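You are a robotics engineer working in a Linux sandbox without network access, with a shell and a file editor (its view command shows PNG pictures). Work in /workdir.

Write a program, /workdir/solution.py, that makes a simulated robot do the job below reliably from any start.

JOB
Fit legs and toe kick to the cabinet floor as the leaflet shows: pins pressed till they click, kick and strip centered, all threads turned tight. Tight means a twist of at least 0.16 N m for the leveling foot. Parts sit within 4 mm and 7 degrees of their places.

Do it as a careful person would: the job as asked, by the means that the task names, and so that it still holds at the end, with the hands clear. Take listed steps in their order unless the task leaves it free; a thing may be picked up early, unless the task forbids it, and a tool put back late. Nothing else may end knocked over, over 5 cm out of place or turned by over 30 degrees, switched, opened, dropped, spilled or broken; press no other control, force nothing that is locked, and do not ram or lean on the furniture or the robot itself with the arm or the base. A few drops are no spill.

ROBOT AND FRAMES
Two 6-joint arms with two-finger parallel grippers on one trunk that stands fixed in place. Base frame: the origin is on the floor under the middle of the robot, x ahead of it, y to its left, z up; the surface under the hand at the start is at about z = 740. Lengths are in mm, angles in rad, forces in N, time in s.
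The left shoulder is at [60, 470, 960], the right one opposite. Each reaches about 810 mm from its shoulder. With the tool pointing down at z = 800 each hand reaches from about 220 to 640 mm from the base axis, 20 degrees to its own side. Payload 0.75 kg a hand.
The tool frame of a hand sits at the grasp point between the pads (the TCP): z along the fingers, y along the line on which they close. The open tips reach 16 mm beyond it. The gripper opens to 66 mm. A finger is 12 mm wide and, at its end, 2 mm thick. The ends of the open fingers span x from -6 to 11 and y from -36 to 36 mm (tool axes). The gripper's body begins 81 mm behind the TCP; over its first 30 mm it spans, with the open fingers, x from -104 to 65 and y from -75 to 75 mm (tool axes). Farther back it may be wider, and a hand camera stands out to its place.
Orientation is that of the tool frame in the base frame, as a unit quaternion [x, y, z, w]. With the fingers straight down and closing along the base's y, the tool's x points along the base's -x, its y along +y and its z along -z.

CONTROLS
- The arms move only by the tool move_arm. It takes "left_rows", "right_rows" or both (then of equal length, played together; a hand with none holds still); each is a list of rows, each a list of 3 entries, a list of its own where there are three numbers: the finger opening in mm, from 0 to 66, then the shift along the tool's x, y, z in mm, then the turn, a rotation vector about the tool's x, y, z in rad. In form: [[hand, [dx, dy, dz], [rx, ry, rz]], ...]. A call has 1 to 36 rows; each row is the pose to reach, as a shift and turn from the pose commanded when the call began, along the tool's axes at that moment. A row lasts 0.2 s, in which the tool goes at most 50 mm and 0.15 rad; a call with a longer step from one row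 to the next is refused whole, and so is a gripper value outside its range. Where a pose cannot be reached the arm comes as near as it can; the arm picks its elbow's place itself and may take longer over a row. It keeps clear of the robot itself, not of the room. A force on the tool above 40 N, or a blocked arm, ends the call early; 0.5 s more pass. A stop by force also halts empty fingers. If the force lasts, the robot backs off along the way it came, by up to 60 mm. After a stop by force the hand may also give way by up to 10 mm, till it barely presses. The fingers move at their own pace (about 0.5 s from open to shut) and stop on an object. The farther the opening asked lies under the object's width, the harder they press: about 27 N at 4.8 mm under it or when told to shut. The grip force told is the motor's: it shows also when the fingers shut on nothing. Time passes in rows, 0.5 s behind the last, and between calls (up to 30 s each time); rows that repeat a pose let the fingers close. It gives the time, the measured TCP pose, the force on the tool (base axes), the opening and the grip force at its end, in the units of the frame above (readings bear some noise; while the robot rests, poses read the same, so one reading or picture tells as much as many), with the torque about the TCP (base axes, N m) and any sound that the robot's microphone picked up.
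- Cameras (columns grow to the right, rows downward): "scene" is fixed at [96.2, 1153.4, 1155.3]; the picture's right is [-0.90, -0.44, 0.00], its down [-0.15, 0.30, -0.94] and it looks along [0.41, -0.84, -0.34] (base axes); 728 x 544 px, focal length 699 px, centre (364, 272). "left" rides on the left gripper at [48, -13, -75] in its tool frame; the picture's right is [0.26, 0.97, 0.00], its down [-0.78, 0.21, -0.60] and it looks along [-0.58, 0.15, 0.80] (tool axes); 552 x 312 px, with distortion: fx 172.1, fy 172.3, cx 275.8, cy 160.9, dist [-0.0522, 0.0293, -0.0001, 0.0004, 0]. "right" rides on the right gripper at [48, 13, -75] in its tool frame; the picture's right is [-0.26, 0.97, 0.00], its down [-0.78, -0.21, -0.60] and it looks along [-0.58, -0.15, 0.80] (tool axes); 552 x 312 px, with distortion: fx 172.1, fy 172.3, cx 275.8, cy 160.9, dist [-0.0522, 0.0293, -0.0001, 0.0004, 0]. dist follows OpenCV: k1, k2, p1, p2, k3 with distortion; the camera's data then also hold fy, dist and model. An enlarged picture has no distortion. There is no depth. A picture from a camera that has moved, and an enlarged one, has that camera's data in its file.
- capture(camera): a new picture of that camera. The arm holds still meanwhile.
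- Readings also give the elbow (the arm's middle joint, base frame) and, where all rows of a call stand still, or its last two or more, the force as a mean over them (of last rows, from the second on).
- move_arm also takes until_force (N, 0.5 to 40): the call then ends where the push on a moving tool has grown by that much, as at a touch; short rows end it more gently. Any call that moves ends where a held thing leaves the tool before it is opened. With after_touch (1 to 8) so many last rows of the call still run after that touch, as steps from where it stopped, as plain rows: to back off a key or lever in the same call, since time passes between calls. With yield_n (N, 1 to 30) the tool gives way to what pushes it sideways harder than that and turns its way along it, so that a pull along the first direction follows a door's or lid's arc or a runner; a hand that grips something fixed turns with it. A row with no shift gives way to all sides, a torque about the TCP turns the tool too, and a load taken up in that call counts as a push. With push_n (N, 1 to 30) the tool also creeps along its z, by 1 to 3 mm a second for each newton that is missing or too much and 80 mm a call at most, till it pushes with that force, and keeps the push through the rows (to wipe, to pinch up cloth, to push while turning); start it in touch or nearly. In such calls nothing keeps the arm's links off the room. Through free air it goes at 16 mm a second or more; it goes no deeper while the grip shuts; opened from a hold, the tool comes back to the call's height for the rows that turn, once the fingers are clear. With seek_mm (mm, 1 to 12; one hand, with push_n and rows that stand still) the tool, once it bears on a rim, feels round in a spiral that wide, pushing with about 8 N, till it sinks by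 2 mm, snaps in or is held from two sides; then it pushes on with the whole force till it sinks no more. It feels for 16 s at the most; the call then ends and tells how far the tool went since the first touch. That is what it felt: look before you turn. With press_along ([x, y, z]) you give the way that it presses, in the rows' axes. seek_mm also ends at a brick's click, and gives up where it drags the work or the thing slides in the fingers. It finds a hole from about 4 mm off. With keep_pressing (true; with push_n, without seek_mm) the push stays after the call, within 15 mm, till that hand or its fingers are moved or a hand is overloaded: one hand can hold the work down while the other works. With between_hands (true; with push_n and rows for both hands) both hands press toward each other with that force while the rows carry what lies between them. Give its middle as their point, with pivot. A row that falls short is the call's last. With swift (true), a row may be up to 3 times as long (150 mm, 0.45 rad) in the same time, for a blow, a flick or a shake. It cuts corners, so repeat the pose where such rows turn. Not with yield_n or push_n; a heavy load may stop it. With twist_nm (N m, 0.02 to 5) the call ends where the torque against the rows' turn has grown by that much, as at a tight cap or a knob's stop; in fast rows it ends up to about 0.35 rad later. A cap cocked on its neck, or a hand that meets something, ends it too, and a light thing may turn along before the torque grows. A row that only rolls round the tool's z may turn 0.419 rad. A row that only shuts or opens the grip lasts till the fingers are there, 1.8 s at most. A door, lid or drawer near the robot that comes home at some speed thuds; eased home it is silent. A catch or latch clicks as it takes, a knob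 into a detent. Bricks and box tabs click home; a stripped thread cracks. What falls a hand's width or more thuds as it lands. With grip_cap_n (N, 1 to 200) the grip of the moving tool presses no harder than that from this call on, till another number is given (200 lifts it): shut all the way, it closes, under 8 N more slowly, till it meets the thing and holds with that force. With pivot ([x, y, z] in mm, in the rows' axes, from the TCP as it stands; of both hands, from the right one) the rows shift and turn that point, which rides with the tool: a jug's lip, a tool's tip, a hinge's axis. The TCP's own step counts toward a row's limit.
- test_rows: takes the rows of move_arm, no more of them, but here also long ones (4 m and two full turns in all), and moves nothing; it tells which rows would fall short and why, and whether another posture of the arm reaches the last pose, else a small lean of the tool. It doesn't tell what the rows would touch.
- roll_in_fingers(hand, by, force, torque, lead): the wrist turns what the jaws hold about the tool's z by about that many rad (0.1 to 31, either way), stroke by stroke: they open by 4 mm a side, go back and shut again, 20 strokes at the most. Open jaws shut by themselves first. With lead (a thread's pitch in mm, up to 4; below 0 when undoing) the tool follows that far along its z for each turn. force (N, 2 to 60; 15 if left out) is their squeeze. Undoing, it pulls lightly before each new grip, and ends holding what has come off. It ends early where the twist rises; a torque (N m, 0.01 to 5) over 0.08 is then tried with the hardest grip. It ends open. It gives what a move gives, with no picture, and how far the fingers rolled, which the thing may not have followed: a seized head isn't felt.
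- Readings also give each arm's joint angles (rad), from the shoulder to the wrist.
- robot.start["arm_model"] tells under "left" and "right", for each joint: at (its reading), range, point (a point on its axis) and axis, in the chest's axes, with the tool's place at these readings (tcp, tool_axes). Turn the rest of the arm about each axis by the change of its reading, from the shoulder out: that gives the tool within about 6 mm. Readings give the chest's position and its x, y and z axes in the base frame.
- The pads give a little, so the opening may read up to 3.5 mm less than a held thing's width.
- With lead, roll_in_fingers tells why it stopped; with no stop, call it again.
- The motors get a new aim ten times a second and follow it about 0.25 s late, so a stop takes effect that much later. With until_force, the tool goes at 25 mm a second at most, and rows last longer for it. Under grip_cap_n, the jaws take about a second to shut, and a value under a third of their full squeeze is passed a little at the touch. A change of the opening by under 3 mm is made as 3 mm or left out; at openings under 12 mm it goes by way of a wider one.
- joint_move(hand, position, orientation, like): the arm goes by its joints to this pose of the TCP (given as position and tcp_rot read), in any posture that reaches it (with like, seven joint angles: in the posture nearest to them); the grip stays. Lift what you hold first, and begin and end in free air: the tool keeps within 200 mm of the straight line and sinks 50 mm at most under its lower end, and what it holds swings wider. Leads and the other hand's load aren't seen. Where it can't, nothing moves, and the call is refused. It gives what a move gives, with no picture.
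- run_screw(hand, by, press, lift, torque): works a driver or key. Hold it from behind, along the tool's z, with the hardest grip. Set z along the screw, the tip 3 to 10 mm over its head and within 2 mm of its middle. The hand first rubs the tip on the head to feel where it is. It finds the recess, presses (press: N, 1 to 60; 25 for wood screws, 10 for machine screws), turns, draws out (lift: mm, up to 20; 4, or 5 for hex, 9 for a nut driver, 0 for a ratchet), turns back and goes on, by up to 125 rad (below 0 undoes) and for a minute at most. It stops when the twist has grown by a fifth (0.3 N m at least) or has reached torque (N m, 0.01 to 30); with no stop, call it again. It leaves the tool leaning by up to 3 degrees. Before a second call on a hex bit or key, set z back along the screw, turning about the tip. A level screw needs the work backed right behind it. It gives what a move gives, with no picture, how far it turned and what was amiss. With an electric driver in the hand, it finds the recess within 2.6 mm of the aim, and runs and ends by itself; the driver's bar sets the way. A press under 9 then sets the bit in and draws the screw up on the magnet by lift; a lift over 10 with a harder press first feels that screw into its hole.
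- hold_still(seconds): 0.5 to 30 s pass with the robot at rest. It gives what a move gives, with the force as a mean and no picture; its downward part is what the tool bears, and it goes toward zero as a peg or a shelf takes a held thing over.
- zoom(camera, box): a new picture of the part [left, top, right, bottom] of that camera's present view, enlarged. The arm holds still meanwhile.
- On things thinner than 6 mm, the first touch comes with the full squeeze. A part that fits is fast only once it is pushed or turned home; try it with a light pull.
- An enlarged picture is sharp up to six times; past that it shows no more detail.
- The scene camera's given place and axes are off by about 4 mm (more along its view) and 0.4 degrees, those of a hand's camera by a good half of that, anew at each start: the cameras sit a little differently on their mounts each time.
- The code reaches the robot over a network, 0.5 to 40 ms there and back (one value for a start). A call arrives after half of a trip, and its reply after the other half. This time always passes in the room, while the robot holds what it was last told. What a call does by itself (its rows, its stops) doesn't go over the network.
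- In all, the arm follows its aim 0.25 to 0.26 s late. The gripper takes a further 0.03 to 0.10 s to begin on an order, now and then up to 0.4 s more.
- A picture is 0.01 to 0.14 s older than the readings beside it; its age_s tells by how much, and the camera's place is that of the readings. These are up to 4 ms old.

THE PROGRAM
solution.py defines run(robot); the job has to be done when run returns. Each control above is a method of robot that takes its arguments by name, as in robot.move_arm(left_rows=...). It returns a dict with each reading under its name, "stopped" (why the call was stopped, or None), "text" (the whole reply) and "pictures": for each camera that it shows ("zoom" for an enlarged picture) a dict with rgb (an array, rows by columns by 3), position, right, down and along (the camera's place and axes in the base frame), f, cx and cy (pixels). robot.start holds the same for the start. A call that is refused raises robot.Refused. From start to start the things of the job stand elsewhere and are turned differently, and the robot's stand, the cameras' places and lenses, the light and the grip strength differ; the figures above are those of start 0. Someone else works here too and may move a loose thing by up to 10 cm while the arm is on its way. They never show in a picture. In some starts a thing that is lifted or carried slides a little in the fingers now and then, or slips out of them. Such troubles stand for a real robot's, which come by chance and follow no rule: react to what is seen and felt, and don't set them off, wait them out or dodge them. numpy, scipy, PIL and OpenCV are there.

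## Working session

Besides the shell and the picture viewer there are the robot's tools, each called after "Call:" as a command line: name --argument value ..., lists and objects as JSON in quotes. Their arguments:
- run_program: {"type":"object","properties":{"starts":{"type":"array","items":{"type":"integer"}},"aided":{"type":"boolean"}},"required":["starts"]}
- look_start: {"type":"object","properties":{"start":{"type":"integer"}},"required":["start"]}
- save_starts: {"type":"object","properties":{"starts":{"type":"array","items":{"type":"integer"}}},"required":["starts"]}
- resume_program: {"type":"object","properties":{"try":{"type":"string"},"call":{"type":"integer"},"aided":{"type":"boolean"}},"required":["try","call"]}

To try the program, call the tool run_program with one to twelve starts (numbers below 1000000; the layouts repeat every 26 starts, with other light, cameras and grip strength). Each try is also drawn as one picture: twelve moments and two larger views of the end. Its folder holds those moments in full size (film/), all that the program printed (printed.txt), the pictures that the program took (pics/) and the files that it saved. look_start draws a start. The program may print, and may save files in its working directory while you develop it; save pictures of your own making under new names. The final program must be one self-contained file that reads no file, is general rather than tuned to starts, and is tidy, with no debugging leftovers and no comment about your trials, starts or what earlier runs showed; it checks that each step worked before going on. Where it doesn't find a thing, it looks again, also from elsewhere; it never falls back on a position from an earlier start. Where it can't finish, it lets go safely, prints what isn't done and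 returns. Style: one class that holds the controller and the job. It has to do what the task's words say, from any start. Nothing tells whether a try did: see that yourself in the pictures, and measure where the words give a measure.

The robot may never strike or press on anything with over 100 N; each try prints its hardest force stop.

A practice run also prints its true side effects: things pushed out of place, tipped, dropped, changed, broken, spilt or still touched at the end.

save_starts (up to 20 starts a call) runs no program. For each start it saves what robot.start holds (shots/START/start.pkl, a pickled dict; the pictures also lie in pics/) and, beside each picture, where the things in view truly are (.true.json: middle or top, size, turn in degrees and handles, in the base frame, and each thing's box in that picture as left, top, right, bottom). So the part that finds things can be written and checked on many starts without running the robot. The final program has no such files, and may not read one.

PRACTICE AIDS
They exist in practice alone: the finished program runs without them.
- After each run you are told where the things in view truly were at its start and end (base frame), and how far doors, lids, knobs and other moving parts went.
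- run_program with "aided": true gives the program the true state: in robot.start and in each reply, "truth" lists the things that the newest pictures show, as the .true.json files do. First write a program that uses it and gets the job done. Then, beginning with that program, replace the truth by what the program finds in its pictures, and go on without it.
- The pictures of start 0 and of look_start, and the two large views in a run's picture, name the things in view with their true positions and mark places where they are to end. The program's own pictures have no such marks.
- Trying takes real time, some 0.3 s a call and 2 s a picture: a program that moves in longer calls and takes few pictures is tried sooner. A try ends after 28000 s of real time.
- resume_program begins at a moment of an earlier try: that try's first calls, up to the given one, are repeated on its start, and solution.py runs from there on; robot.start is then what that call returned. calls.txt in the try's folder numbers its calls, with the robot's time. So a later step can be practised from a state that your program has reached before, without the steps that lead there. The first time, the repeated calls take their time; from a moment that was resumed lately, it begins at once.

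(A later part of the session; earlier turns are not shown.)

```bash
cd /workdir; ls; wc -l src/*
```

```text
__pycache__
build.sh
calib1.py
calib2.py
dbg.py
devlib.py
dims.py
dv.py
ed.py
exp.py
explib.py
fing.py
fing2.py
fr2.py
fr3.py
fr4.py
fr5.py
fr6.py
fric.py
mkstate.py
mont.py
mv.py
off.py
pics
runs
shots
solution.py
src
start0
t1.py
t10.py
t11.py
t12.py
t13.py
t14.py
t15.py
t16.py
t17.py
t18.py
t19.py
t2.py
t20.py
t21.py
t3.py
t4.py
t5.py
t6.py
t7.py
t8.py
t9.py
tmp
   196 src/a_geom.py
   158 src/b_model.py
   188 src/c_vis.py
   261 src/d_find.py
   100 src/e_grasp.py
   220 src/f_arm.py
   236 src/g_look.py
   129 src/h_plan.py
   165 src/i_pick.py
   290 src/j_place.py
    93 src/k_screw.py
   139 src/l_job.py
     4 src/z_run.py
  2179 total
```

```bash
cd /workdir; cat src/a_geom.py src/b_model.py; cat t21.py
```

```text
"""Fit legs, clips, feet, toe kick and sealing strip to a cabinet floor panel with two arms."""
from functools import lru_cache
from types import SimpleNamespace as Record

import cv2
import numpy as np
from scipy.optimize import least_squares
from scipy.spatial import ConvexHull
from scipy.spatial.transform import Rotation

PI = np.pi
DEG = PI / 180
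EX, EY, EZ = np.eye(3)


# ---------------------------------------------------------------- rigid frames

def turn(vector):
    return cv2.Rodrigues(np.asarray(vector, float))[0]


def rotvec(R):
    return Rotation.from_matrix(R[:3, :3]).as_rotvec()


def frame(p=(0, 0, 0), R=None):
    T = np.eye(4)
    T[:3, 3] = p
    if R is not None:
        T[:3, :3] = R
    return T


def inv(T):
    return frame(-T[:3, 3] @ T[:3, :3], T[:3, :3].T)


def apply(T, P):
    return np.asarray(P) @ T[:3, :3].T + T[:3, 3]


def moved(T, shift):
    return frame(T[:3, 3] + shift, T[:3, :3])


def nudged(T, x):
    """T shifted by x[:3] and turned about its origin by x[3:], both in the outer axes."""
    return frame(T[:3, 3] + x[:3], turn(x[3:]) @ T[:3, :3])


def gap(A, B):
    """The nudge that takes B to A."""
    return np.r_[A[:3, 3] - B[:3, 3], rotvec(A[:3, :3] @ B[:3, :3].T)]


def unit(v):
    v = np.asarray(v, float)
    return v / np.maximum(np.linalg.norm(v, axis=-1, keepdims=True), 1e-9)


def norm(v):
    return float(np.linalg.norm(v))


def skew(v):
    return np.cross(np.eye(3), v)


def angle_between(a, b):
    return float(np.arccos(np.clip(unit(a) @ unit(b), -1, 1)))


def aligning(a, b):
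    """The least rotation that takes direction a to direction b."""
    return turn(unit(np.cross(a, b)) * angle_between(a, b))


def heading(T):
    return float(np.arctan2(T[1, 0], T[0, 0]))


def upright(T, z):
    """T set level at height z."""
    return frame([*T[:2, 3], z], turn(EZ * heading(T)))


def spread(mm, degrees, axes=np.eye(3), lever=(0, 0, 0)):
    """Covariance of a nudge, given along axes, with the turns about a point at lever from the origin."""
    M = np.kron(np.eye(2), axes)
    M[:3, 3:] = skew(lever) @ axes
    sigma = np.r_[np.broadcast_to(mm, 3), np.broadcast_to(degrees, 3) * DEG]
    return M @ np.diag(sigma ** 2) @ M.T


# ---------------------------------------------------------------- shapes

def shape(boxes=(), rods=(), wedges=(), rings=(), patches=(), step=1.5):
    """Convex solids with sampled edges.

    boxes: x0, x1, y0, y1, z0, z1, edge radius. rods: x, y, z0, z1, radius, edge radius.
    wedges: two level rectangles x0, x1, y0, y1, z. rings: x, y, z, radius of a bore.
    patches: x0, x1, y0, y1, z of a label.
    """
    corners, edges = [], []

    def line(a, b, n1, n2, bevel, flat=False):
        count = max(1, round(norm(b - a) / step))
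        for t in (np.arange(count) + .5) / count:
            edges.append([*(a + t * (b - a)), *unit(b - a), *n1, *n2, bevel, flat])

    def circle(x, y, z, radius, n1, side, bevel, flat=False):
        for a in np.linspace(0, 2 * PI, max(14, round(2 * PI * radius / step)), endpoint=False):
            out = np.array([np.cos(a), np.sin(a), 0])
            edges.append([*([x, y, z] + radius * out), *np.cross(EZ, out), *n1, *(side * out), bevel, flat])

    def face_normal(grid, axis, side):
        face = grid.take(side, axis)
        normal = unit(np.cross(face[1, 1] - face[0, 0], face[1, 0] - face[0, 1]))
        return normal * np.sign(normal @ (face.mean((0, 1)) - grid.mean((0, 1, 2))))

    for low, high, bevel in [((*b[:4], b[4]), (*b[:4], b[5]), b[6]) for b in boxes] + [(*w, 0) for w in wedges]:
        grid = np.array([[[[r[i], r[2 + j], r[4]] for r in (low, high)] for j in (0, 1)] for i in (0, 1)], float)
        corners.append(grid.reshape(8, 3))
        for i, j in ((0, 1), (0, 2), (1, 2)):
            for si, sj in np.ndindex(2, 2):
                line(*grid.take(sj, j).take(si, i), face_normal(grid, i, si), face_normal(grid, j, sj), bevel)
    for x, y, z0, z1, radius, bevel in rods:
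        a = np.linspace(0, 2 * PI, 16, endpoint=False)
        corners.append(np.array([[x + radius * np.cos(t), y + radius * np.sin(t), z] for t in a for z in (z0, z1)]))
        circle(x, y, z0, radius, -EZ, 1, bevel)
        circle(x, y, z1, radius, EZ, 1, bevel)
    for x, y, z, radius in rings:
        circle(x, y, z, radius, EZ, 0, 0, True)
    for x0, x1, y0, y1, z in patches:
        loop = np.array([[x0, y0, z], [x1, y0, z], [x1, y1, z], [x0, y1, z]], float)
        for a, b in zip(loop, np.roll(loop, 1, 0)):
            line(a, b, EZ, 0 * EZ, 0, True)
    planes = [np.unique(ConvexHull(c).equations.round(5), axis=0) for c in corners]
    points = np.vstack(corners)
    s = Record(corners=corners, planes=np.vstack(planes), first=np.cumsum([0] + [len(p) for p in planes[:-1]]),
               rods=rods, step=step, low=points.min(0), high=points.max(0), edges=np.reshape(edges, (-1, 14)))
    s.middle, s.radius = (s.low + s.high) / 2, norm(s.high - s.low) / 2
    p, n1, n2 = s.edges[:, :3], s.edges[:, 6:9], s.edges[:, 9:12]
    filled = sum(distance(s, p + .3 * (a * n1 + b * n2)) < 0 for a in (-1, 1) for b in (-1, 1))
    s.edges[filled != 1, 12] = 0
    s.edges[filled == 3, 6:12] = 0
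    s.edges = s.edges[(filled % 2 == 1) | (s.edges[:, 13] > 0)]
    return s


def distance(s, P):
    """Lower bound of the distance from points to a shape; below zero inside it."""
    return np.maximum.reduceat(P @ s.planes[:, :3].T + s.planes[:, 3], s.first, axis=1).min(1)


def hidden(s, P, eye, skin=.25):
    """Which points the shape hides from the eye (all in the shape's frame)."""
    height = P @ s.planes[:, :3].T + s.planes[:, 3] + skin
    rate = (eye - P) @ s.planes[:, :3].T
    t = -height / np.where(abs(rate) < 1e-9, 1e-9, rate)
    enter = np.maximum.reduceat(np.where(rate <= -1e-9, t, 0), s.first, axis=1)
    leave = np.minimum.reduceat(np.where(rate > -1e-9, t, 1), s.first, axis=1)
    return (np.maximum(enter, 0) < np.minimum(leave, 1)).any(1)


def outline(s, eye):
    """Points, tangents and weights of the edges that a shape shows to an eye in its own frame."""
    e = s.edges
    P, D, n1, n2, bevel = e[:, :3], e[:, 3:6], e[:, 6:9], e[:, 9:12], e[:, 12:13]
    ray = unit(eye - P)
    f1, f2 = (n1 * ray).sum(1), (n2 * ray).sum(1)
    rim = f1 * f2 < 0
    side = unit(np.cross(D, ray))
    side *= np.sign((side * (n1 + n2)).sum(1))[:, None]
    P = P + bevel * (np.where(rim[:, None], side, unit(n1 + n2)) - n1 - n2)
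    front = (np.maximum(f1, f2) > .02) | ~n1.any(1)
    weight = np.where(rim | (e[:, 13] > 0), 1, np.where(n1.any(1) & (e[:, 12] < .6), .5, .25))
    test, P, D, weight = [e[front, :3]], [P[front]], [D[front]], [weight[front]]
    for x, y, z0, z1, radius, bevel in s.rods:
        away = eye[:2] - [x, y]
        if norm(away) > 1.05 * radius:
            z = np.arange(z0 + bevel + .5, z1 - bevel, s.step)
            for a in np.arctan2(away[1], away[0]) + np.arccos(radius / norm(away)) * np.array([-1, 1]):
                P.append(np.c_[np.tile([x + radius * np.cos(a), y + radius * np.sin(a)], (len(z), 1)), z])
                test.append(P[-1])
                D.append(np.tile(EZ, (len(z), 1)))
                weight.append(np.ones(len(z)))
    seen = ~hidden(s, np.vstack(test), eye)
    return np.vstack(P)[seen], np.vstack(D)[seen], np.concatenate(weight)[seen]


def tube(outer, inner, z0, z1, bevel=0):
    """The four walls of a square tube, by its half widths."""
    return [(-outer, outer, inner, outer, z0, z1, bevel), (-outer, outer, -outer, -inner, z0, z1, bevel),
            (inner, outer, -inner, inner, z0, z1, bevel), (-outer, -inner, -inner, inner, z0, z1, bevel)]


# ---------------------------------------------------------------- the things of the job

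TABLE, TABLE_EDGE = 740., 230.
PANEL_TOP = TABLE + 18
CORNERS = [(x, y) for y in (55, -85) for x in (-150, 150)]
SOCKET_SEATS = [frame([x, y, 0], turn(EZ * PI * (x > 0))) for x, y in CORNERS]
# For each kind, in the leaflet's order: what it goes to, its seats in the panel's frame, how far above the seat
# it meets its opening, the height of the point that meets it, the force that takes it down, and how far
# above its seat it may then stay.
FITS = {
    'socket': Record(base='panel', seats=SOCKET_SEATS, entry=9., nose=-9., force=8., slack=4.5),
    'pin': Record(base='socket', seats=[T @ frame([44, 0, 4]) for T in SOCKET_SEATS],
                  entry=14.3, nose=-14.3, force=6., slack=7.5),
    'leg': Record(base='socket', seats=[frame([x, y, 4]) for x, y in CORNERS], entry=22., nose=0., force=4., slack=4.5),
    'clip': Record(base='leg', seats=[frame([x, y, 26]) for x, y in CORNERS[:2]], entry=68., nose=0., force=4., slack=4.5),
    'foot': Record(base='leg', seats=[frame([x, y, 94]) for x, y in CORNERS], entry=12., nose=0., force=3., slack=8.2),
    'kick': Record(base='panel', seats=[frame([0, 89.85, 29.2])], entry=24.8, force=7.),
    'strip': Record(base='panel', seats=[frame([0, 89.85, 97.2])], entry=12., force=7.),
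}
LANES = {'kick': frame([0, 8, 0]), 'strip': frame([0, -30, 0])}
THREAD_PITCH, THREAD_TRAVEL = 2., 5.
BORES = [(side * x, row + y, 0, 3.9) for side in (-1, 1) for row in (55, -85)
         for x, y in ((162, 13), (162, -13), (124, 0), (106, 0))]
SHAPES = {
    'panel': shape([(-190, 190, -125, 125, -18, 0, 0)], rings=BORES, step=2.5,
                   patches=[(-65, 65, 53, 71, 0), (-55, 55, -40, 0, 0)]),
    'socket': shape([(-21, 56, -21, 21, 0, 4, .3), *tube(18.45, 14.45, 4, 26, .3)], rings=[(44, 0, 4, 4.6)],
                    rods=[(x, y, -9, 0, 3.4, .9) for x, y in ((-12, 13), (-12, -13), (26, 0))]),
    'pin': shape(rods=[(0, 0, 0, 14, 8, 1.5), (0, 0, -14.3, 0, 3.5, 1.9)], step=1),
    'leg': shape([(-14, 14, -14, 14, 0, 90, 1)], [(0, 0, 90, 102, 4.4, .5)]),
    'clip': shape([*tube(18.5, 14.45, 0, 24, .3), (-14, 14, 18.5, 28.5, 0, 28, .7),
                   (-14, 14, 28.5, 41.2, 0, 3.2, .2), (-14, 14, 41.2, 45.8, 0, 28, .7)]),
    'foot': shape(rods=[(0, 0, 0, 16.3, 16.6, 0), (0, 0, 16.3, 24, 23, 1)]),
    'kick': shape([(-190, 190, -6, 6, 0, 80, 1)], step=3),
    'strip': shape([(-190, 190, -9.6, 9.6, 12, 16, .9), (-190, 190, 6.5, 9.6, 0, 12, .9),
                    (-190, 190, -9.6, -6.5, 0, 12, .9)], step=3),
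    'block': shape([(-100, 100, -18, 18, 0, 20, 0)], rings=[(x, 0, 20, 4.2) for x in (-75, -25, 25, 75)], step=2.5),
    'stand': shape([(-80, 80, -17, 17, 0, 6, 0), (-80, 80, -17, -6.5, 6, 18, 0), (-80, 80, 6.5, 17, 6, 18, 0)], step=3),
    'leaflet': shape([(0, 3, -206, 206, 0, 295, 0)], step=4),
    'platform': shape([(-300, 172, -700, 700, 0, 835, 0)], [(60, y, 835, 990, 95, 0) for y in (-470, 470)], step=200),
}
LEAFLET_LEAN = turn(EY * 30 * DEG)
BODY = shape([(-30, 30, -77, 77, -108, -76, 0), (-115, -30, -25, 25, -140, -92, 0),
              (30, 65, -30, 30, -105, -68, 0), (-35, 35, -35, 35, -230, -108, 0)], step=14)
PAD_X = 3.
FINGER_TIP = np.array([PAD_X, 0, 16])


@lru_cache(None)
def fingers(opening, grow=0.):
    """Both fingers in the tool frame, thickened by grow."""
    def level(side, x0, x1, thick, z):
        return (PAD_X + x0 - grow, PAD_X + x1 + grow, *sorted(side * np.array([opening / 2, opening / 2 + thick + grow])), z)
    return shape(wedges=[w for side in (-1, 1) for w in (
        (level(side, -22, 21, 25, -50), level(side, -5, 5, 2, 16 + grow)),
        (level(side, -26, 22, 26, -80), level(side, -22, 23, 26, -45)))], step=7)


def finger_tips(opening):
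    tips = shape(wedges=[((PAD_X - 11, PAD_X + 12, *sorted(side * (opening / 2 + np.array([.8, 11.5]))), -14),
                          (PAD_X - 5, PAD_X + 5, *sorted(side * (opening / 2 + np.array([0, 1.7]))), 16))
                         for side in (-1, 1)], step=1)
    tips.edges = tips.edges[tips.edges[:, 2] > -6]
    return tips


def skin_points(s, spacing):
    """Points spread over the edges and faces of a shape."""
    points = [s.edges[:, :3], *s.corners]
    for c in s.corners:
        a, b = c[np.array(np.triu_indices(len(c), 1))[:, ::1 if len(c) == 8 else 5]]
        points += [a + t * (b - a) for t in np.linspace(0, 1, 2 + int(np.ptp(c, axis=0).max() / spacing))]
    points = np.vstack(points)
    return points[np.unique(np.round(points / spacing), axis=0, return_index=True)[1]]


@lru_cache(None)
def hand_points(opening):
    jaws = fingers(opening)
    return np.vstack([skin_points(BODY, 16), *BODY.corners, skin_points(jaws, 7), *jaws.corners])


@lru_cache(None)
def part_points(kind):
    s = SHAPES[kind]
    return np.vstack([skin_points(s, 7 if s.radius < 100 else 12), *s.corners])


# ---------------------------------------------------------------- arm kinematics

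SIDE = {'left': 1, 'right': -1}
OTHER = {'left': 'right', 'right': 'left'}
UPPER_ARM, FOREARM, HAND, ELBOW_SET = np.hypot(300, 59.55), 300., 199.8, np.arctan2(59.55, 300)
LOWEST_JOINTS = np.array([-2., -1.2, .33, -2.3, .25, -2.9])
HIGHEST_JOINTS = np.array([2., 1.21, 3., 2.3, 2.1, 2.9])
PLAY = np.array([2.7, 6.3, 7, 3, 3.5, 2.5]) / 1000
PLAY_UNDER_WEIGHT = np.array([0, .9, 0, 0, 0, 0]) / 1000
SAG = np.array([0, -2.3, -2.2, -12, -6, 0]) / 1000
STIFFNESS = np.array([55., 265, 250, 25, 90, 10])
MIDDLE_JOINTS = np.array([.6, .4, 1.5, 0, 1.2, .5])


def shoulder(hand):
    return np.array([60., 470. * SIDE[hand], 960.])


def chain(hand, q):
    """Tool pose, joint axes and points on them, for joint angles q."""
    mirror = -SIDE[hand]
    base = turn(EZ * mirror * q[0])
    arm = base @ turn(EY * (q[1] + q[2] - PI / 2))
    rolled = arm @ turn(EX * mirror * q[3])
    R = rolled @ turn(EY * q[4]) @ turn(EX * mirror * q[5]) @ turn(EY * PI / 2)
    root = shoulder(hand)
    elbow = root + base @ [np.sin(q[1] + ELBOW_SET), 0, np.cos(q[1] + ELBOW_SET)] * UPPER_ARM
    wrist = elbow + arm[:, 0] * FOREARM
    axes = np.array([mirror * EZ, base[:, 1], base[:, 1], mirror * arm[:, 0], rolled[:, 1], mirror * R[:, 2]])
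    return frame(wrist + R[:, 2] * HAND, R), axes, np.array([root, root, elbow, wrist, wrist, wrist])


def forward(hand, q):
    return chain(hand, q)[0]


def inverse(hand, T):
    """Joint angles for tool poses with the elbow up; beyond reach the arm is left stretched."""
    mirror = -SIDE[hand]
    x, y, z = np.moveaxis(T[..., :3, 3] - T[..., :3, 2] * HAND - shoulder(hand), -1, 0)
    d = np.clip(np.sqrt(x * x + y * y + z * z), 50, UPPER_ARM + FOREARM - 1e-6)
    swing = np.arctan2(y, x)
    rise = np.arccos((UPPER_ARM ** 2 + d * d - FOREARM ** 2) / (2 * UPPER_ARM * d))
    bend = np.arccos((d * d - UPPER_ARM ** 2 - FOREARM ** 2) / (2 * UPPER_ARM * FOREARM))
    q1, q2 = np.arctan2(np.hypot(x, y), z) - rise - ELBOW_SET, bend + ELBOW_SET
    c, s, cp, sp = np.cos(swing), np.sin(swing), np.sin(q1 + q2), -np.cos(q1 + q2)
    axes = np.moveaxis(np.array([[c * cp, s * cp, -sp], [-s, c, 0 * c], [c * sp, s * sp, cp]]), (0, 1), (-2, -1))
    M = axes @ T[..., :3, :3]
    return np.stack([mirror * swing, q1, q2, mirror * np.arctan2(M[..., 1, 2], -M[..., 2, 2]),
                     np.arccos(np.clip(M[..., 0, 2], -1, 1)), mirror * np.arctan2(M[..., 0, 1], -M[..., 0, 0])], -1)


def weight_on(hand, q):
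    """The torque of the arm's own weight on each joint, to scale."""
    T, axes, points = chain(hand, q)
    masses = ((points[1] + points[2]) / 2, (points[2] + points[3]) / 2, T[:3, 3] - 120 * T[:3, 2])
    return sum(((c - points)[:, 1::-1] * axes[:, :2] * [-1, 1]).sum(1) * (np.arange(6) <= last)
               for c, last in zip(masses, (1, 2, 4))) / 110


def joint_error(hand, q, error):
    """True minus read joint angles; error holds offsets, gains and sag under the arm's weight."""
    return error[:6] + error[6:12] * (q - MIDDLE_JOINTS) + error[12:18] * weight_on(hand, q)


def pointing(yaw, tilt=0., roll=0.):
    """Tool axes: fingers down, turned by yaw, their tips swung forward by tilt and to the left by roll."""
    return turn(EZ * yaw) @ turn(-EY * tilt) @ turn(EX * roll) @ np.diag([-1., 1, -1])

exec(open('/workdir/off.py').read())
for st in ['035_start%d'%n for n in range(13,23)]+['032_start%d'%n for n in (0,1,2,3,4,5,6,7,9,10)]:
    j=state(st+'/survey')
    j.things=[t for t in j.things if t.kind not in('socket','pin','leg','clip','foot')]+[Record(kind=k,T=j.panel.T@s,fitted=True) for k in ('socket','pin','leg','clip','foot') for s in FITS[k].seats]
    kick=[t for t in j.things if t.kind=='kick'][0];strip=[t for t in j.things if t.kind=='strip'][0]
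    if middle_of(strip)[0]<middle_of(kick)[0]: strip.T=j.panel.T@LANES['strip']
    H=hooked('kick',1,1,24.8);goals=twins('kick',j.panel.T@FITS['kick'].seats[0]@H)
    m=j.plan(kick,goals,35,False)
    if not m or m.cost>3: m=j.plan(kick,goals,35)
    if not m: print(st,None);continue
    out=[st[4:],middle_of(kick)[:2].round(),show(m)[:5],m.hold.point,m.last]
    if not m.last:
        kick.T=m.goal;m=j.plan(kick,goals,35,False);out+=[kick.T[:3,3].round(),show(m)[:4],m.hold.point]
    seat=j.panel.T@FITS['kick'].seats[0]@inv(goals[0])@m.goal if 0 else j.panel.T@FITS['kick'].seats[0]@(inv(goals[0])@m.goal)
    print(*out,'clear',round(j.clearance(apply(seat@inv(m.hold.T),hand_points(22)),[kick]),1))
```

```bash
cd /workdir; cat src/e_grasp.py src/h_plan.py src/l_job.py
```

```text
# ---------------------------------------------------------------- ways to hold a part

# Point on the part, line along which the fingers close, width there, where that point lies on the pads (x, z),
# and the price of fitting the part with that pinch. Spare pinches only serve to fetch a part from an awkward place.
SPARE = np.inf
PINCHES = {
    'socket': [*(((0, 0, 15), axis, 36.9, (PAD_X, 8), 0) for axis in (EX, EY)), ((8, 0, 2), EY, 42., (PAD_X, 11), SPARE)],
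    'pin': [((0, 0, 7), EY, 16., (PAD_X, 12), 0), ((0, 0, 0), EZ, 28.3, (PAD_X, 12), SPARE)],
    'leg': [((0, 0, 72), EY, 28., (PAD_X, 2), 0)],
    'clip': [((0, 0, 14), EX, 37., (PAD_X, 7), 0), ((0, 33, 19), EX, 28., (PAD_X, 4), SPARE),
             *(((x, 30.1, 19.5), EY, 31.4, (PAD_X, 12), SPARE) for x in (-4.5, 4.5))],
    'foot': [((0, 0, 20), EY, 46., (0, 7), 0), ((0, 0, 7), EY, 33.2, (PAD_X, 12), SPARE)],
    'kick': [((x, 0, z), EY, 12., (PAD_X, 3), abs(x) / 30 + price)
             for x in (0, 20, -20, 40, -40) for z, price in ((35, 0), (45, 3), (63, 9))],
    'strip': [*(((x, 0, 9), EY, 19.2, (PAD_X, 11), abs(x) / 30) for x in (0, 30, -30, 60, -60)),
              *(((x, 0, 8), EZ, 16., (PAD_X, 10), SPARE) for x in (0, 20, -20))],
}
# Fingers need not close square on a part, which then swings into line: the leans and twists that serve, in degrees.
LEANS = {'kick': range(-24, 25, 2), 'strip': range(-24, 25, 2), 'socket': range(-18, 19, 6), 'clip': range(-18, 19, 6),
         'leg': range(-12, 13, 6)}
TWISTS = dict.fromkeys(('socket', 'pin', 'leg', 'clip'), range(-24, 25, 8))
# A bar is hooked in: it leans about its outer lower edge, comes down beside its place and is pushed over.
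BARS = {'kick': Record(edge=np.array([0, 6., 0]), lean=15 * DEG, aside=-3.5),
        'strip': Record(edge=np.array([0, 6.5, 0]), lean=13 * DEG, aside=4.)}


@lru_cache(None)
def holds(kind):
    """All ways to hold a part: its pose in the tool frame and the width between the pads."""
    found = []
    for point, axis, width, (x, z), price in PINCHES[kind]:
        for y in (axis, -axis):
            for angle in np.arange(-180, 180, 15 if axis[2] else 5) * DEG:
                way = turn(y * angle) @ (EX if axis[2] else -EZ)
                T = inv(frame(point, np.transpose([np.cross(y, way), y, way])) @ frame([-x, 0, -z]))
                if play(kind, T, width + 4) > .2 and (price < SPARE or play(kind, T, width + 14) > 2):
                    found.append(Record(T=T, width=width, point=point, pinch=apply(T, point), price=price))
    return found


def play(kind, T, opening):
    """The room between the open hand and a part that lies at T in the tool frame."""
    return distance(SHAPES[kind], apply(inv(T), hand_points(2 * int(opening / 2)))).min()


def twins(kind, T):
    """The poses that look the same as T."""
    count = FOLDS.get(kind, 1) or 24
    return [T @ frame(R=turn(EZ * 2 * PI * k / count)) for k in range(count)]


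def swung(kind, T, lean, twist):
    """For each hold, the pose into which a part at T swings as fingers that lean and are twisted close on it."""
    points = apply(T, [hold.point for hold in holds(kind)])
    axes = np.array([hold.T[1, :3] for hold in holds(kind)]) @ T[:3, :3].T
    lift = np.array([EZ * (hold.width / 2 + 4) * abs(np.sin(lean)) for hold in holds(kind)])
    R = turn(EZ * twist) @ Rotation.from_rotvec(unit(np.cross(EZ, axes)) * lean).as_matrix()
    poses = np.tile(T, (len(R), 1, 1))
    poses[:, :3, :3], poses[:, :3, 3] = R @ T[:3, :3], points + lift + np.einsum('hij,hj->hi', R, T[:3, 3] - points)
    return poses


def hooked(kind, lean, aside, height):
    """The pose of a bar on its way in, in the frame of its seat; lean and aside are shares of the full ones."""
    bar = BARS[kind]
    return frame(bar.edge + [0, aside * bar.aside, height], turn(-EX * lean * bar.lean)) @ frame(-bar.edge)


def over(value, limit, scale):
    return (np.maximum(value - limit, 0) / scale) ** 2


def strain(q, T):
    """How awkward postures are: a leaning tool, a stretched elbow, a straight or far turned wrist."""
    q = np.moveaxis(q, -1, 0)
    return (over(np.arccos(np.clip(-T[..., 2, 2], -1, 1)), 0, .5) + over(.85, q[2], .18) + over(.6, q[4], .25)
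            + over(abs(q[3]), 1.2, .6) + over(abs(q[5]), 1.6, .9) + over(q[4], 1.85, .2))


def cheapest_stops(cost, extra):
    """The cheapest way from the first row's place to the second's, by way of up to two of the other rows.

    cost tells how hard each hold (column) is at each place, extra is the price of a further carry.
    Returns the total and the (place, hold) pairs at which the part is taken and set down.
    """
    holding, trail, best = cost[0], [[(0, h)] for h in range(cost.shape[1])], (np.inf, [])
    for carries in range(3 if len(cost) > 2 else 1):
        if carries:
            lying = holding + cost[2:]
            again = lying.min(1)[:, None] + cost[2:] + extra
            came = lying.argmin(1)
            trail = [trail[came[r]] + [(r + 2, came[r]), (r + 2, h)] for h, r in enumerate(again.argmin(0))]
            holding = again.min(0)
        total = holding + cost[1]
        if total.min() < best[0]:
            best = total.min(), trail[total.argmin()] + [(1, total.argmin())]
        if best[0] < (carries + 1) * extra:
            break
    return best

    # ------------------------------------------------------------ planning

    def hardness(self, hand, tools, rise=45.):
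        """The strain of the arm at tool poses; infinite where it can't get there from rise above."""
        high, offset = tools.copy(), self.arms[hand].error[:6]
        high[..., 2, 3] += rise
        able = True
        for T in (high, tools):
            true = inverse(hand, T)
            q = true - offset
            able = able & ((q > LOWEST_JOINTS + .02) & (q < HIGHEST_JOINTS - .02)).all(-1) & (true[..., 2] > LOWEST_JOINTS[2])
        return np.where(able, strain(q, tools), np.inf)

    def crowding(self, tool, opening, skip):
        """The price of little room for the hand at a pose."""
        points = apply(tool, hand_points(2 * int(opening / 2)))
        near = np.linalg.norm(points - apply(tool, FINGER_TIP), axis=1) < opening / 2 + 25
        tips, body = self.clearance(points[near], skip), self.clearance(points[~near], skip)
        return over(5, tips, 4) + over(12, body, 4) if tips > 0 and body > 3 else np.inf

    def room(self, points, skip):
        """How far points on the table or the panel lie from the known things."""
        return np.min([distance(SHAPES[t.kind], apply(inv(t.T), points + EZ * z)) for t in self.things
                       if not any(t is other for other in skip) for z in (3, 14)], 0)

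    def rests(self, thing, goal):
        """Poses, grouped by looks, in which a part can be set down at free places; on its side if it lies on its head."""
        kind, s = thing.kind, SHAPES[thing.kind]
        if kind in BARS:
            return [twins(kind, T) for T in (self.panel.T @ LANES[kind], *self.bar_places(thing), *self.trestles(thing))]
        spots, panel = SPOTS.copy(), SHAPES['panel']
        inside = (abs(apply(inv(self.panel.T), spots)[:, :2]) < panel.high[:2] - s.radius).all(1)
        edge = distance(panel, apply(inv(self.panel.T), spots + 9 * EZ))
        spots[inside, 2] = PANEL_TOP
        room = np.minimum(self.room(spots, [thing, self.panel]), np.where(inside, np.inf, edge + 10))
        need = norm((s.high - s.low)[:2]) / 2 + 26
        spots, room = spots[room > need], np.minimum(room[room > need], need + 40)
        reach = [np.linalg.norm(spots - shoulder(hand), axis=1) for hand in SIDE]
        chosen, groups = [], []
        for far, count in ((np.maximum(*reach), 8), (np.linalg.norm(spots - middle_of(thing), axis=1) / 2, 4),
                           (np.linalg.norm(spots - goal[:3, 3], axis=1) / 2, 4)):
            chosen += list(np.argsort(far - room)[:count])
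        for k, down in enumerate(DOWNS[kind]):
            if k == 0 or (kind != 'pin' and thing.T[2, 2] < -.5 and abs(down[2]) < .5):
                folds = (FOLDS.get(kind, 1) or 24) if down[2] == -1 else 1
                groups += [[resting(kind, down, spot, 2 * PI * (step / 24 + n / folds), spot[2]) for n in range(folds)]
                           for spot in spots[np.unique(chosen)] for step in range(24 // folds)]
        return groups

    def bar_places(self, bar):
        """Poses in which a bar stands free on the table, near a shoulder or near where it is."""
        poses = np.array([frame(spot, turn(EZ * k * PI / 8)) for spot in SPOTS[::2] for k in range(8)])
        points = poses[:, None, :3, 3] + poses[:, None, :3, 0] * np.linspace(-190, 190, 13)[:, None]
        inside = ((points > SPOTS.min(0) - 25) & (points < SPOTS.max(0) + 50)).all((1, 2))
        room = self.room(points[inside].reshape(-1, 3), [bar]).reshape(-1, 13).min(1)
        poses, room = poses[inside][room > 30], np.minimum(room[room > 30], 80)
        ranks = [np.argsort(np.linalg.norm(poses[:, :3, 3] - p, axis=1) / 6 - room)[:12] for p in (*map(shoulder, SIDE), bar.T[:3, 3])]
        return poses[np.unique(ranks)]

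    def trestles(self, bar):
        """Poses of a strip that has rolled over on top of two feet, where a level hand can turn it back."""
        if bar.kind != 'strip' or bar.T[2, 2] > .7 or ('foot', 3) not in self.fitted:
            return []
        tops = [apply(self.panel.T @ seat, EZ * SHAPES['foot'].high[2]) for seat in FITS['foot'].seats]
        downs = DOWNS['strip'][:1 + int(bar.T[2, 2] < -.7)]
        return [resting('strip', down, (a + b) / 2, np.arctan2(*(b - a)[1::-1]), a[2]) for down in downs
                for i, j in ((0, 1), (2, 3), (0, 2), (1, 3)) for a, b in ((tops[i], tops[j]), (tops[j], tops[i]))]

    def plan(self, thing, goals, rise, relay=True):
        """The first carry on the easiest way of a part to one of the goals, or None.

        Where one carry can't do it, the part is set down on the way and taken anew, maybe by the other hand.
        """
        kind = thing.kind
        sources = [(T, lean * DEG, twist * DEG) for T in twins(kind, thing.T)
                   for lean in LEANS.get(kind, [0]) for twist in TWISTS.get(kind, [0])]
        places = [[T for T, _, _ in sources], goals] + (self.rests(thing, goals[0]) if relay else [])
        poses, first = np.concatenate(places), np.cumsum([0] + [len(place) for place in places])
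        choices = [(hand, hold) for hand in SIDE for hold in holds(kind)]
        backs = np.array([inv(hold.T) for hold in holds(kind)])
        tools = poses[:, None] @ backs
        level = (kind in BARS) | (abs(tools[..., 2, 1]) < .2)
        aloft = (kind == 'strip') & (poses[:, 2, 3] > PANEL_TOP + 100) & (np.arange(len(poses)) >= first[2])
        tools[:first[1]] = np.array([swung(kind, *source) for source in sources]) @ backs
        cost = np.full((len(poses), 2, len(backs)), np.inf)
        p, h = np.nonzero(level & (tools[..., 2, 2] < np.where(aloft, .1, -.45)[:, None]))
        for k, hand in enumerate(SIDE):
            cost[p, k, h] = self.hardness(hand, tools[p, h], np.where(p < first[1], 40, rise))
        cost = cost.reshape(len(poses), -1)
        cost[:first[1]] += [[over(abs(lean), 0, .12) + over(abs(twist), 0, .2) + bool(lean or twist)] for _, lean, twist in sources]
        cost[first[1]:first[2]] = 1.5 * cost[first[1]:first[2]] + [hold.price for _, hold in choices]
        cost[first[2]:] += [hold.price == SPARE for _, hold in choices]

        def opening(p, n, hold):
            misfit = abs(np.array(sources[p][1:])).sum() if n == 0 and kind != 'strip' else 0
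            return min(66., hold.width + (8 if n == 1 else 14) + 28 * misfit)

        least, checked = np.minimum.reduceat(cost, first[:-1]), set()
        while True:
            total, stops = cheapest_stops(least, 3.)
            stances = [(first[n] + cost[first[n]:first[n + 1], h].argmin(), n, h) for n, h in stops]
            if checked.issuperset(stances):
                break
            for p, n, h in set(stances) - checked:
                tool, room = tools[p, h % len(backs)], opening(p, n, choices[h][1])
                fouls = n == 0 and play(kind, inv(tool) @ poses[p], room) < 0
                cost[p, h] += np.inf if fouls else self.crowding(tool, room, [thing])
                least[n, h] = cost[first[n]:first[n + 1], h].min()
            checked.update(stances)
        if not stances:
            return None
        (p, _, h), (end, _, _) = stances[:2]
        hand, hold = choices[h]
        return Record(cost=total, thing=thing, hand=hand, hold=hold, source=poses[p], opening=opening(p, 0, hold),
                      stance=inv(poses[p]) @ tools[p, h % len(backs)], goal=poses[end], way=end - first[1],
                      last=len(stances) == 2)

    def easiest(self, tools, opening, skip=()):
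        """The hand and the pose, out of some tool poses, that are the easiest."""
        best = np.inf, None, None
        for hand in SIDE:
            cost = self.hardness(hand, np.array(tools))
            for k in np.argsort(cost):
                if cost[k] < best[0]:
                    best = min(best, (cost[k] + self.crowding(tools[k], opening, skip), hand, tools[k]), key=lambda b: b[0])
        if best[1] is None:
            raise Trouble('no hand reaches the place')
        return best[1:]

    # ------------------------------------------------------------ the job

    def bring(self, kind, place, rise):
        """Get a part of a kind into a hand with a hold that suits a place in the panel's frame; returns that hand."""
        for _ in range(7):
            choice = self.loose(kind)
            choice, goals = [self.busy] if self.busy else choice, twins(kind, self.panel.T @ place)
            moves = [self.plan(thing, goals, rise, False) for thing in choice]
            if min(move.cost if move else np.inf for move in moves) > (11 if kind == 'pin' else 3):
                moves = [self.plan(thing, goals, rise) for thing in choice]
            if not any(moves):
                self.make_room(choice[0])
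                continue
            move = min(filter(None, moves), key=lambda move: move.cost)
            self.busy = move.thing
            if self.pick(move):
                if move.last:
                    self.arms[move.hand].held.T = self.arms[move.hand].held.T @ inv(goals[move.way]) @ goals[0]
                    return move.hand
                self.put_down(move.hand, move.goal)
            if self.clock > self.deadline:
                break
        raise Trouble('the %s could not be taken' % kind)

    def make_room(self, thing):
        """Stand the loose kick on a free place if it is near a part that no hand can take."""
        for kick in self.things:
            near = kick.kind == 'kick' and distance(SHAPES['kick'], apply(inv(kick.T), [middle_of(thing)]))[0] < 150
            move = near and kick is not thing and not kick.fitted and self.plan(kick, [
                twin for T in self.bar_places(kick) for twin in twins('kick', T)
                if distance(SHAPES['kick'], apply(inv(T), [middle_of(thing)]))[0] > 150], 60, False)
            if move:
                return self.pick(move) and self.put_down(move.hand, move.goal)
        raise Trouble('no hand can bring a %s to its place' % thing.kind)

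    def stage_strip(self):
        """Lay the strip ready on the panel if the fitted kick would keep the hand from taking it."""
        strip, lane, things = self.loose('strip')[0], self.panel.T @ LANES['strip'], self.things
        self.things = [thing for thing in things if thing.kind != 'kick'] + [
            Record(kind='kick', T=self.panel.T @ FITS['kick'].seats[0] @ frame(R=turn(-EX * a))) for a in (0, .11)]
        goals = twins('strip', self.panel.T @ FITS['strip'].seats[0] @ hooked('strip', 1, 1, FITS['strip'].entry))
        move = self.plan(strip, goals, 35, False)
        self.things, self.busy = things, strip
        staging = self.plan(strip, twins('strip', lane), 130, move is None)
        if staging and (move is None or move.cost > staging.cost + 4):
            self.put_down(self.bring('strip', LANES['strip'], 130), lane)
        self.busy = None

    def insert(self, kind, slot):
        """Put a part of a kind into its place; returns its seat as measured."""
        way, place = FITS[kind], FITS[kind].seats[slot]
        base = self.fitted.get((way.base, slot), self.panel)
        if kind == 'strip':
            place = inv(self.panel.T) @ self.fitted['kick', 0].T @ inv(FITS['kick'].seats[0]) @ place
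            place[0, 3] = 0
        if kind in BARS:
            hand = self.bring(kind, place @ hooked(kind, 1, 1, way.entry), 35)
            seat = self.hook(hand, base, place, way)
        else:
            hand = self.bring(kind, place, way.entry + 30)
            self.busy.clicks = self.clicks
            seat = self.enter(hand, base, place, way)
            if kind == 'pin' and self.clicks == self.busy.clicks:
                home = moved(self.tool(hand), -EZ * (self.carried(hand) - seat)[2, 3])
                self.push(hand, home, apply(seat, 7 * EZ), (13, 19))
        self.release(hand, 14 if kind == 'foot' else 10)
        self.busy.T = self.panel.T @ place @ frame(EZ * THREAD_TRAVEL * (kind == 'foot'))
        if kind in ('socket', 'leg', 'clip'):
            self.confirm(hand, self.busy, seat)
        self.withdraw(hand)
        return seat

    def finish(self, kind, seat):
        """Click, tighten or centre the part that was just put in; tells whether it was there."""
        if kind == 'pin':
            return self.clicks > self.busy.clicks or self.press(self.busy, seat)
        if kind == 'foot':
            return self.tighten(self.busy, seat)
        return kind not in BARS or self.centre(self.busy)

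    def complete(self, kind, slot):
        """Fit one part, starting over where something goes wrong."""
        self.busy, seat, last = None, None, Trouble('a %s does not stay in its place' % kind)
        self.deadline = self.clock + PATIENCE
        for attempt in range(8):
            try:
                if attempt:
                    self.recover()
                if kind == 'kick' and not (self.busy and self.busy.kind == kind):
                    self.stage_strip()
                if seat is None:
                    seat = self.insert(kind, slot)
                if self.finish(kind, seat):
                    self.fitted[kind, slot], self.busy.fitted = self.busy, True
                    if kind not in BARS:
                        self.busy.T = self.panel.T @ FITS[kind].seats[slot]
                    return
                seat = None
            except self.mishaps as trouble:
                last = trouble
            if self.clock > self.deadline:
                break
        raise last

    def recover(self):
        """Get both hands empty and into free air."""
        for hand, arm in self.arms.items():
            held = arm.held
            if held and arm.width < 3:
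                arm.held = None
                held.thing.T = self.tool(hand) @ held.T
                self.forget(held.thing)
            elif not held and arm.opening == 0 and arm.width > 3:
                self.set_fingers(hand, arm.width + 12)
            self.withdraw(hand)
            if arm.held:
                self.lay_aside(hand)

    def work(self):
        """Do the leaflet's steps in their order."""
        steps = [(kind, slot) for kind, way in FITS.items() for slot in range(len(way.seats))]
        try:
            try:
                self.survey()
            except self.mishaps:
                self.recover()
                self.survey()
            while steps:
                self.complete(*steps[0])
                steps.pop(0)
        except self.mishaps as trouble:
            print('Stopped because %s. Not done: %s.' % (trouble, ', '.join('%s %d' % (k, n + 1) for k, n in steps)))
        for hand in SIDE:
            try:
                self.recover()
                self.park(hand)
            except self.mishaps as trouble:
                print('The %s hand stays where it is: %s.' % (hand, trouble))
```

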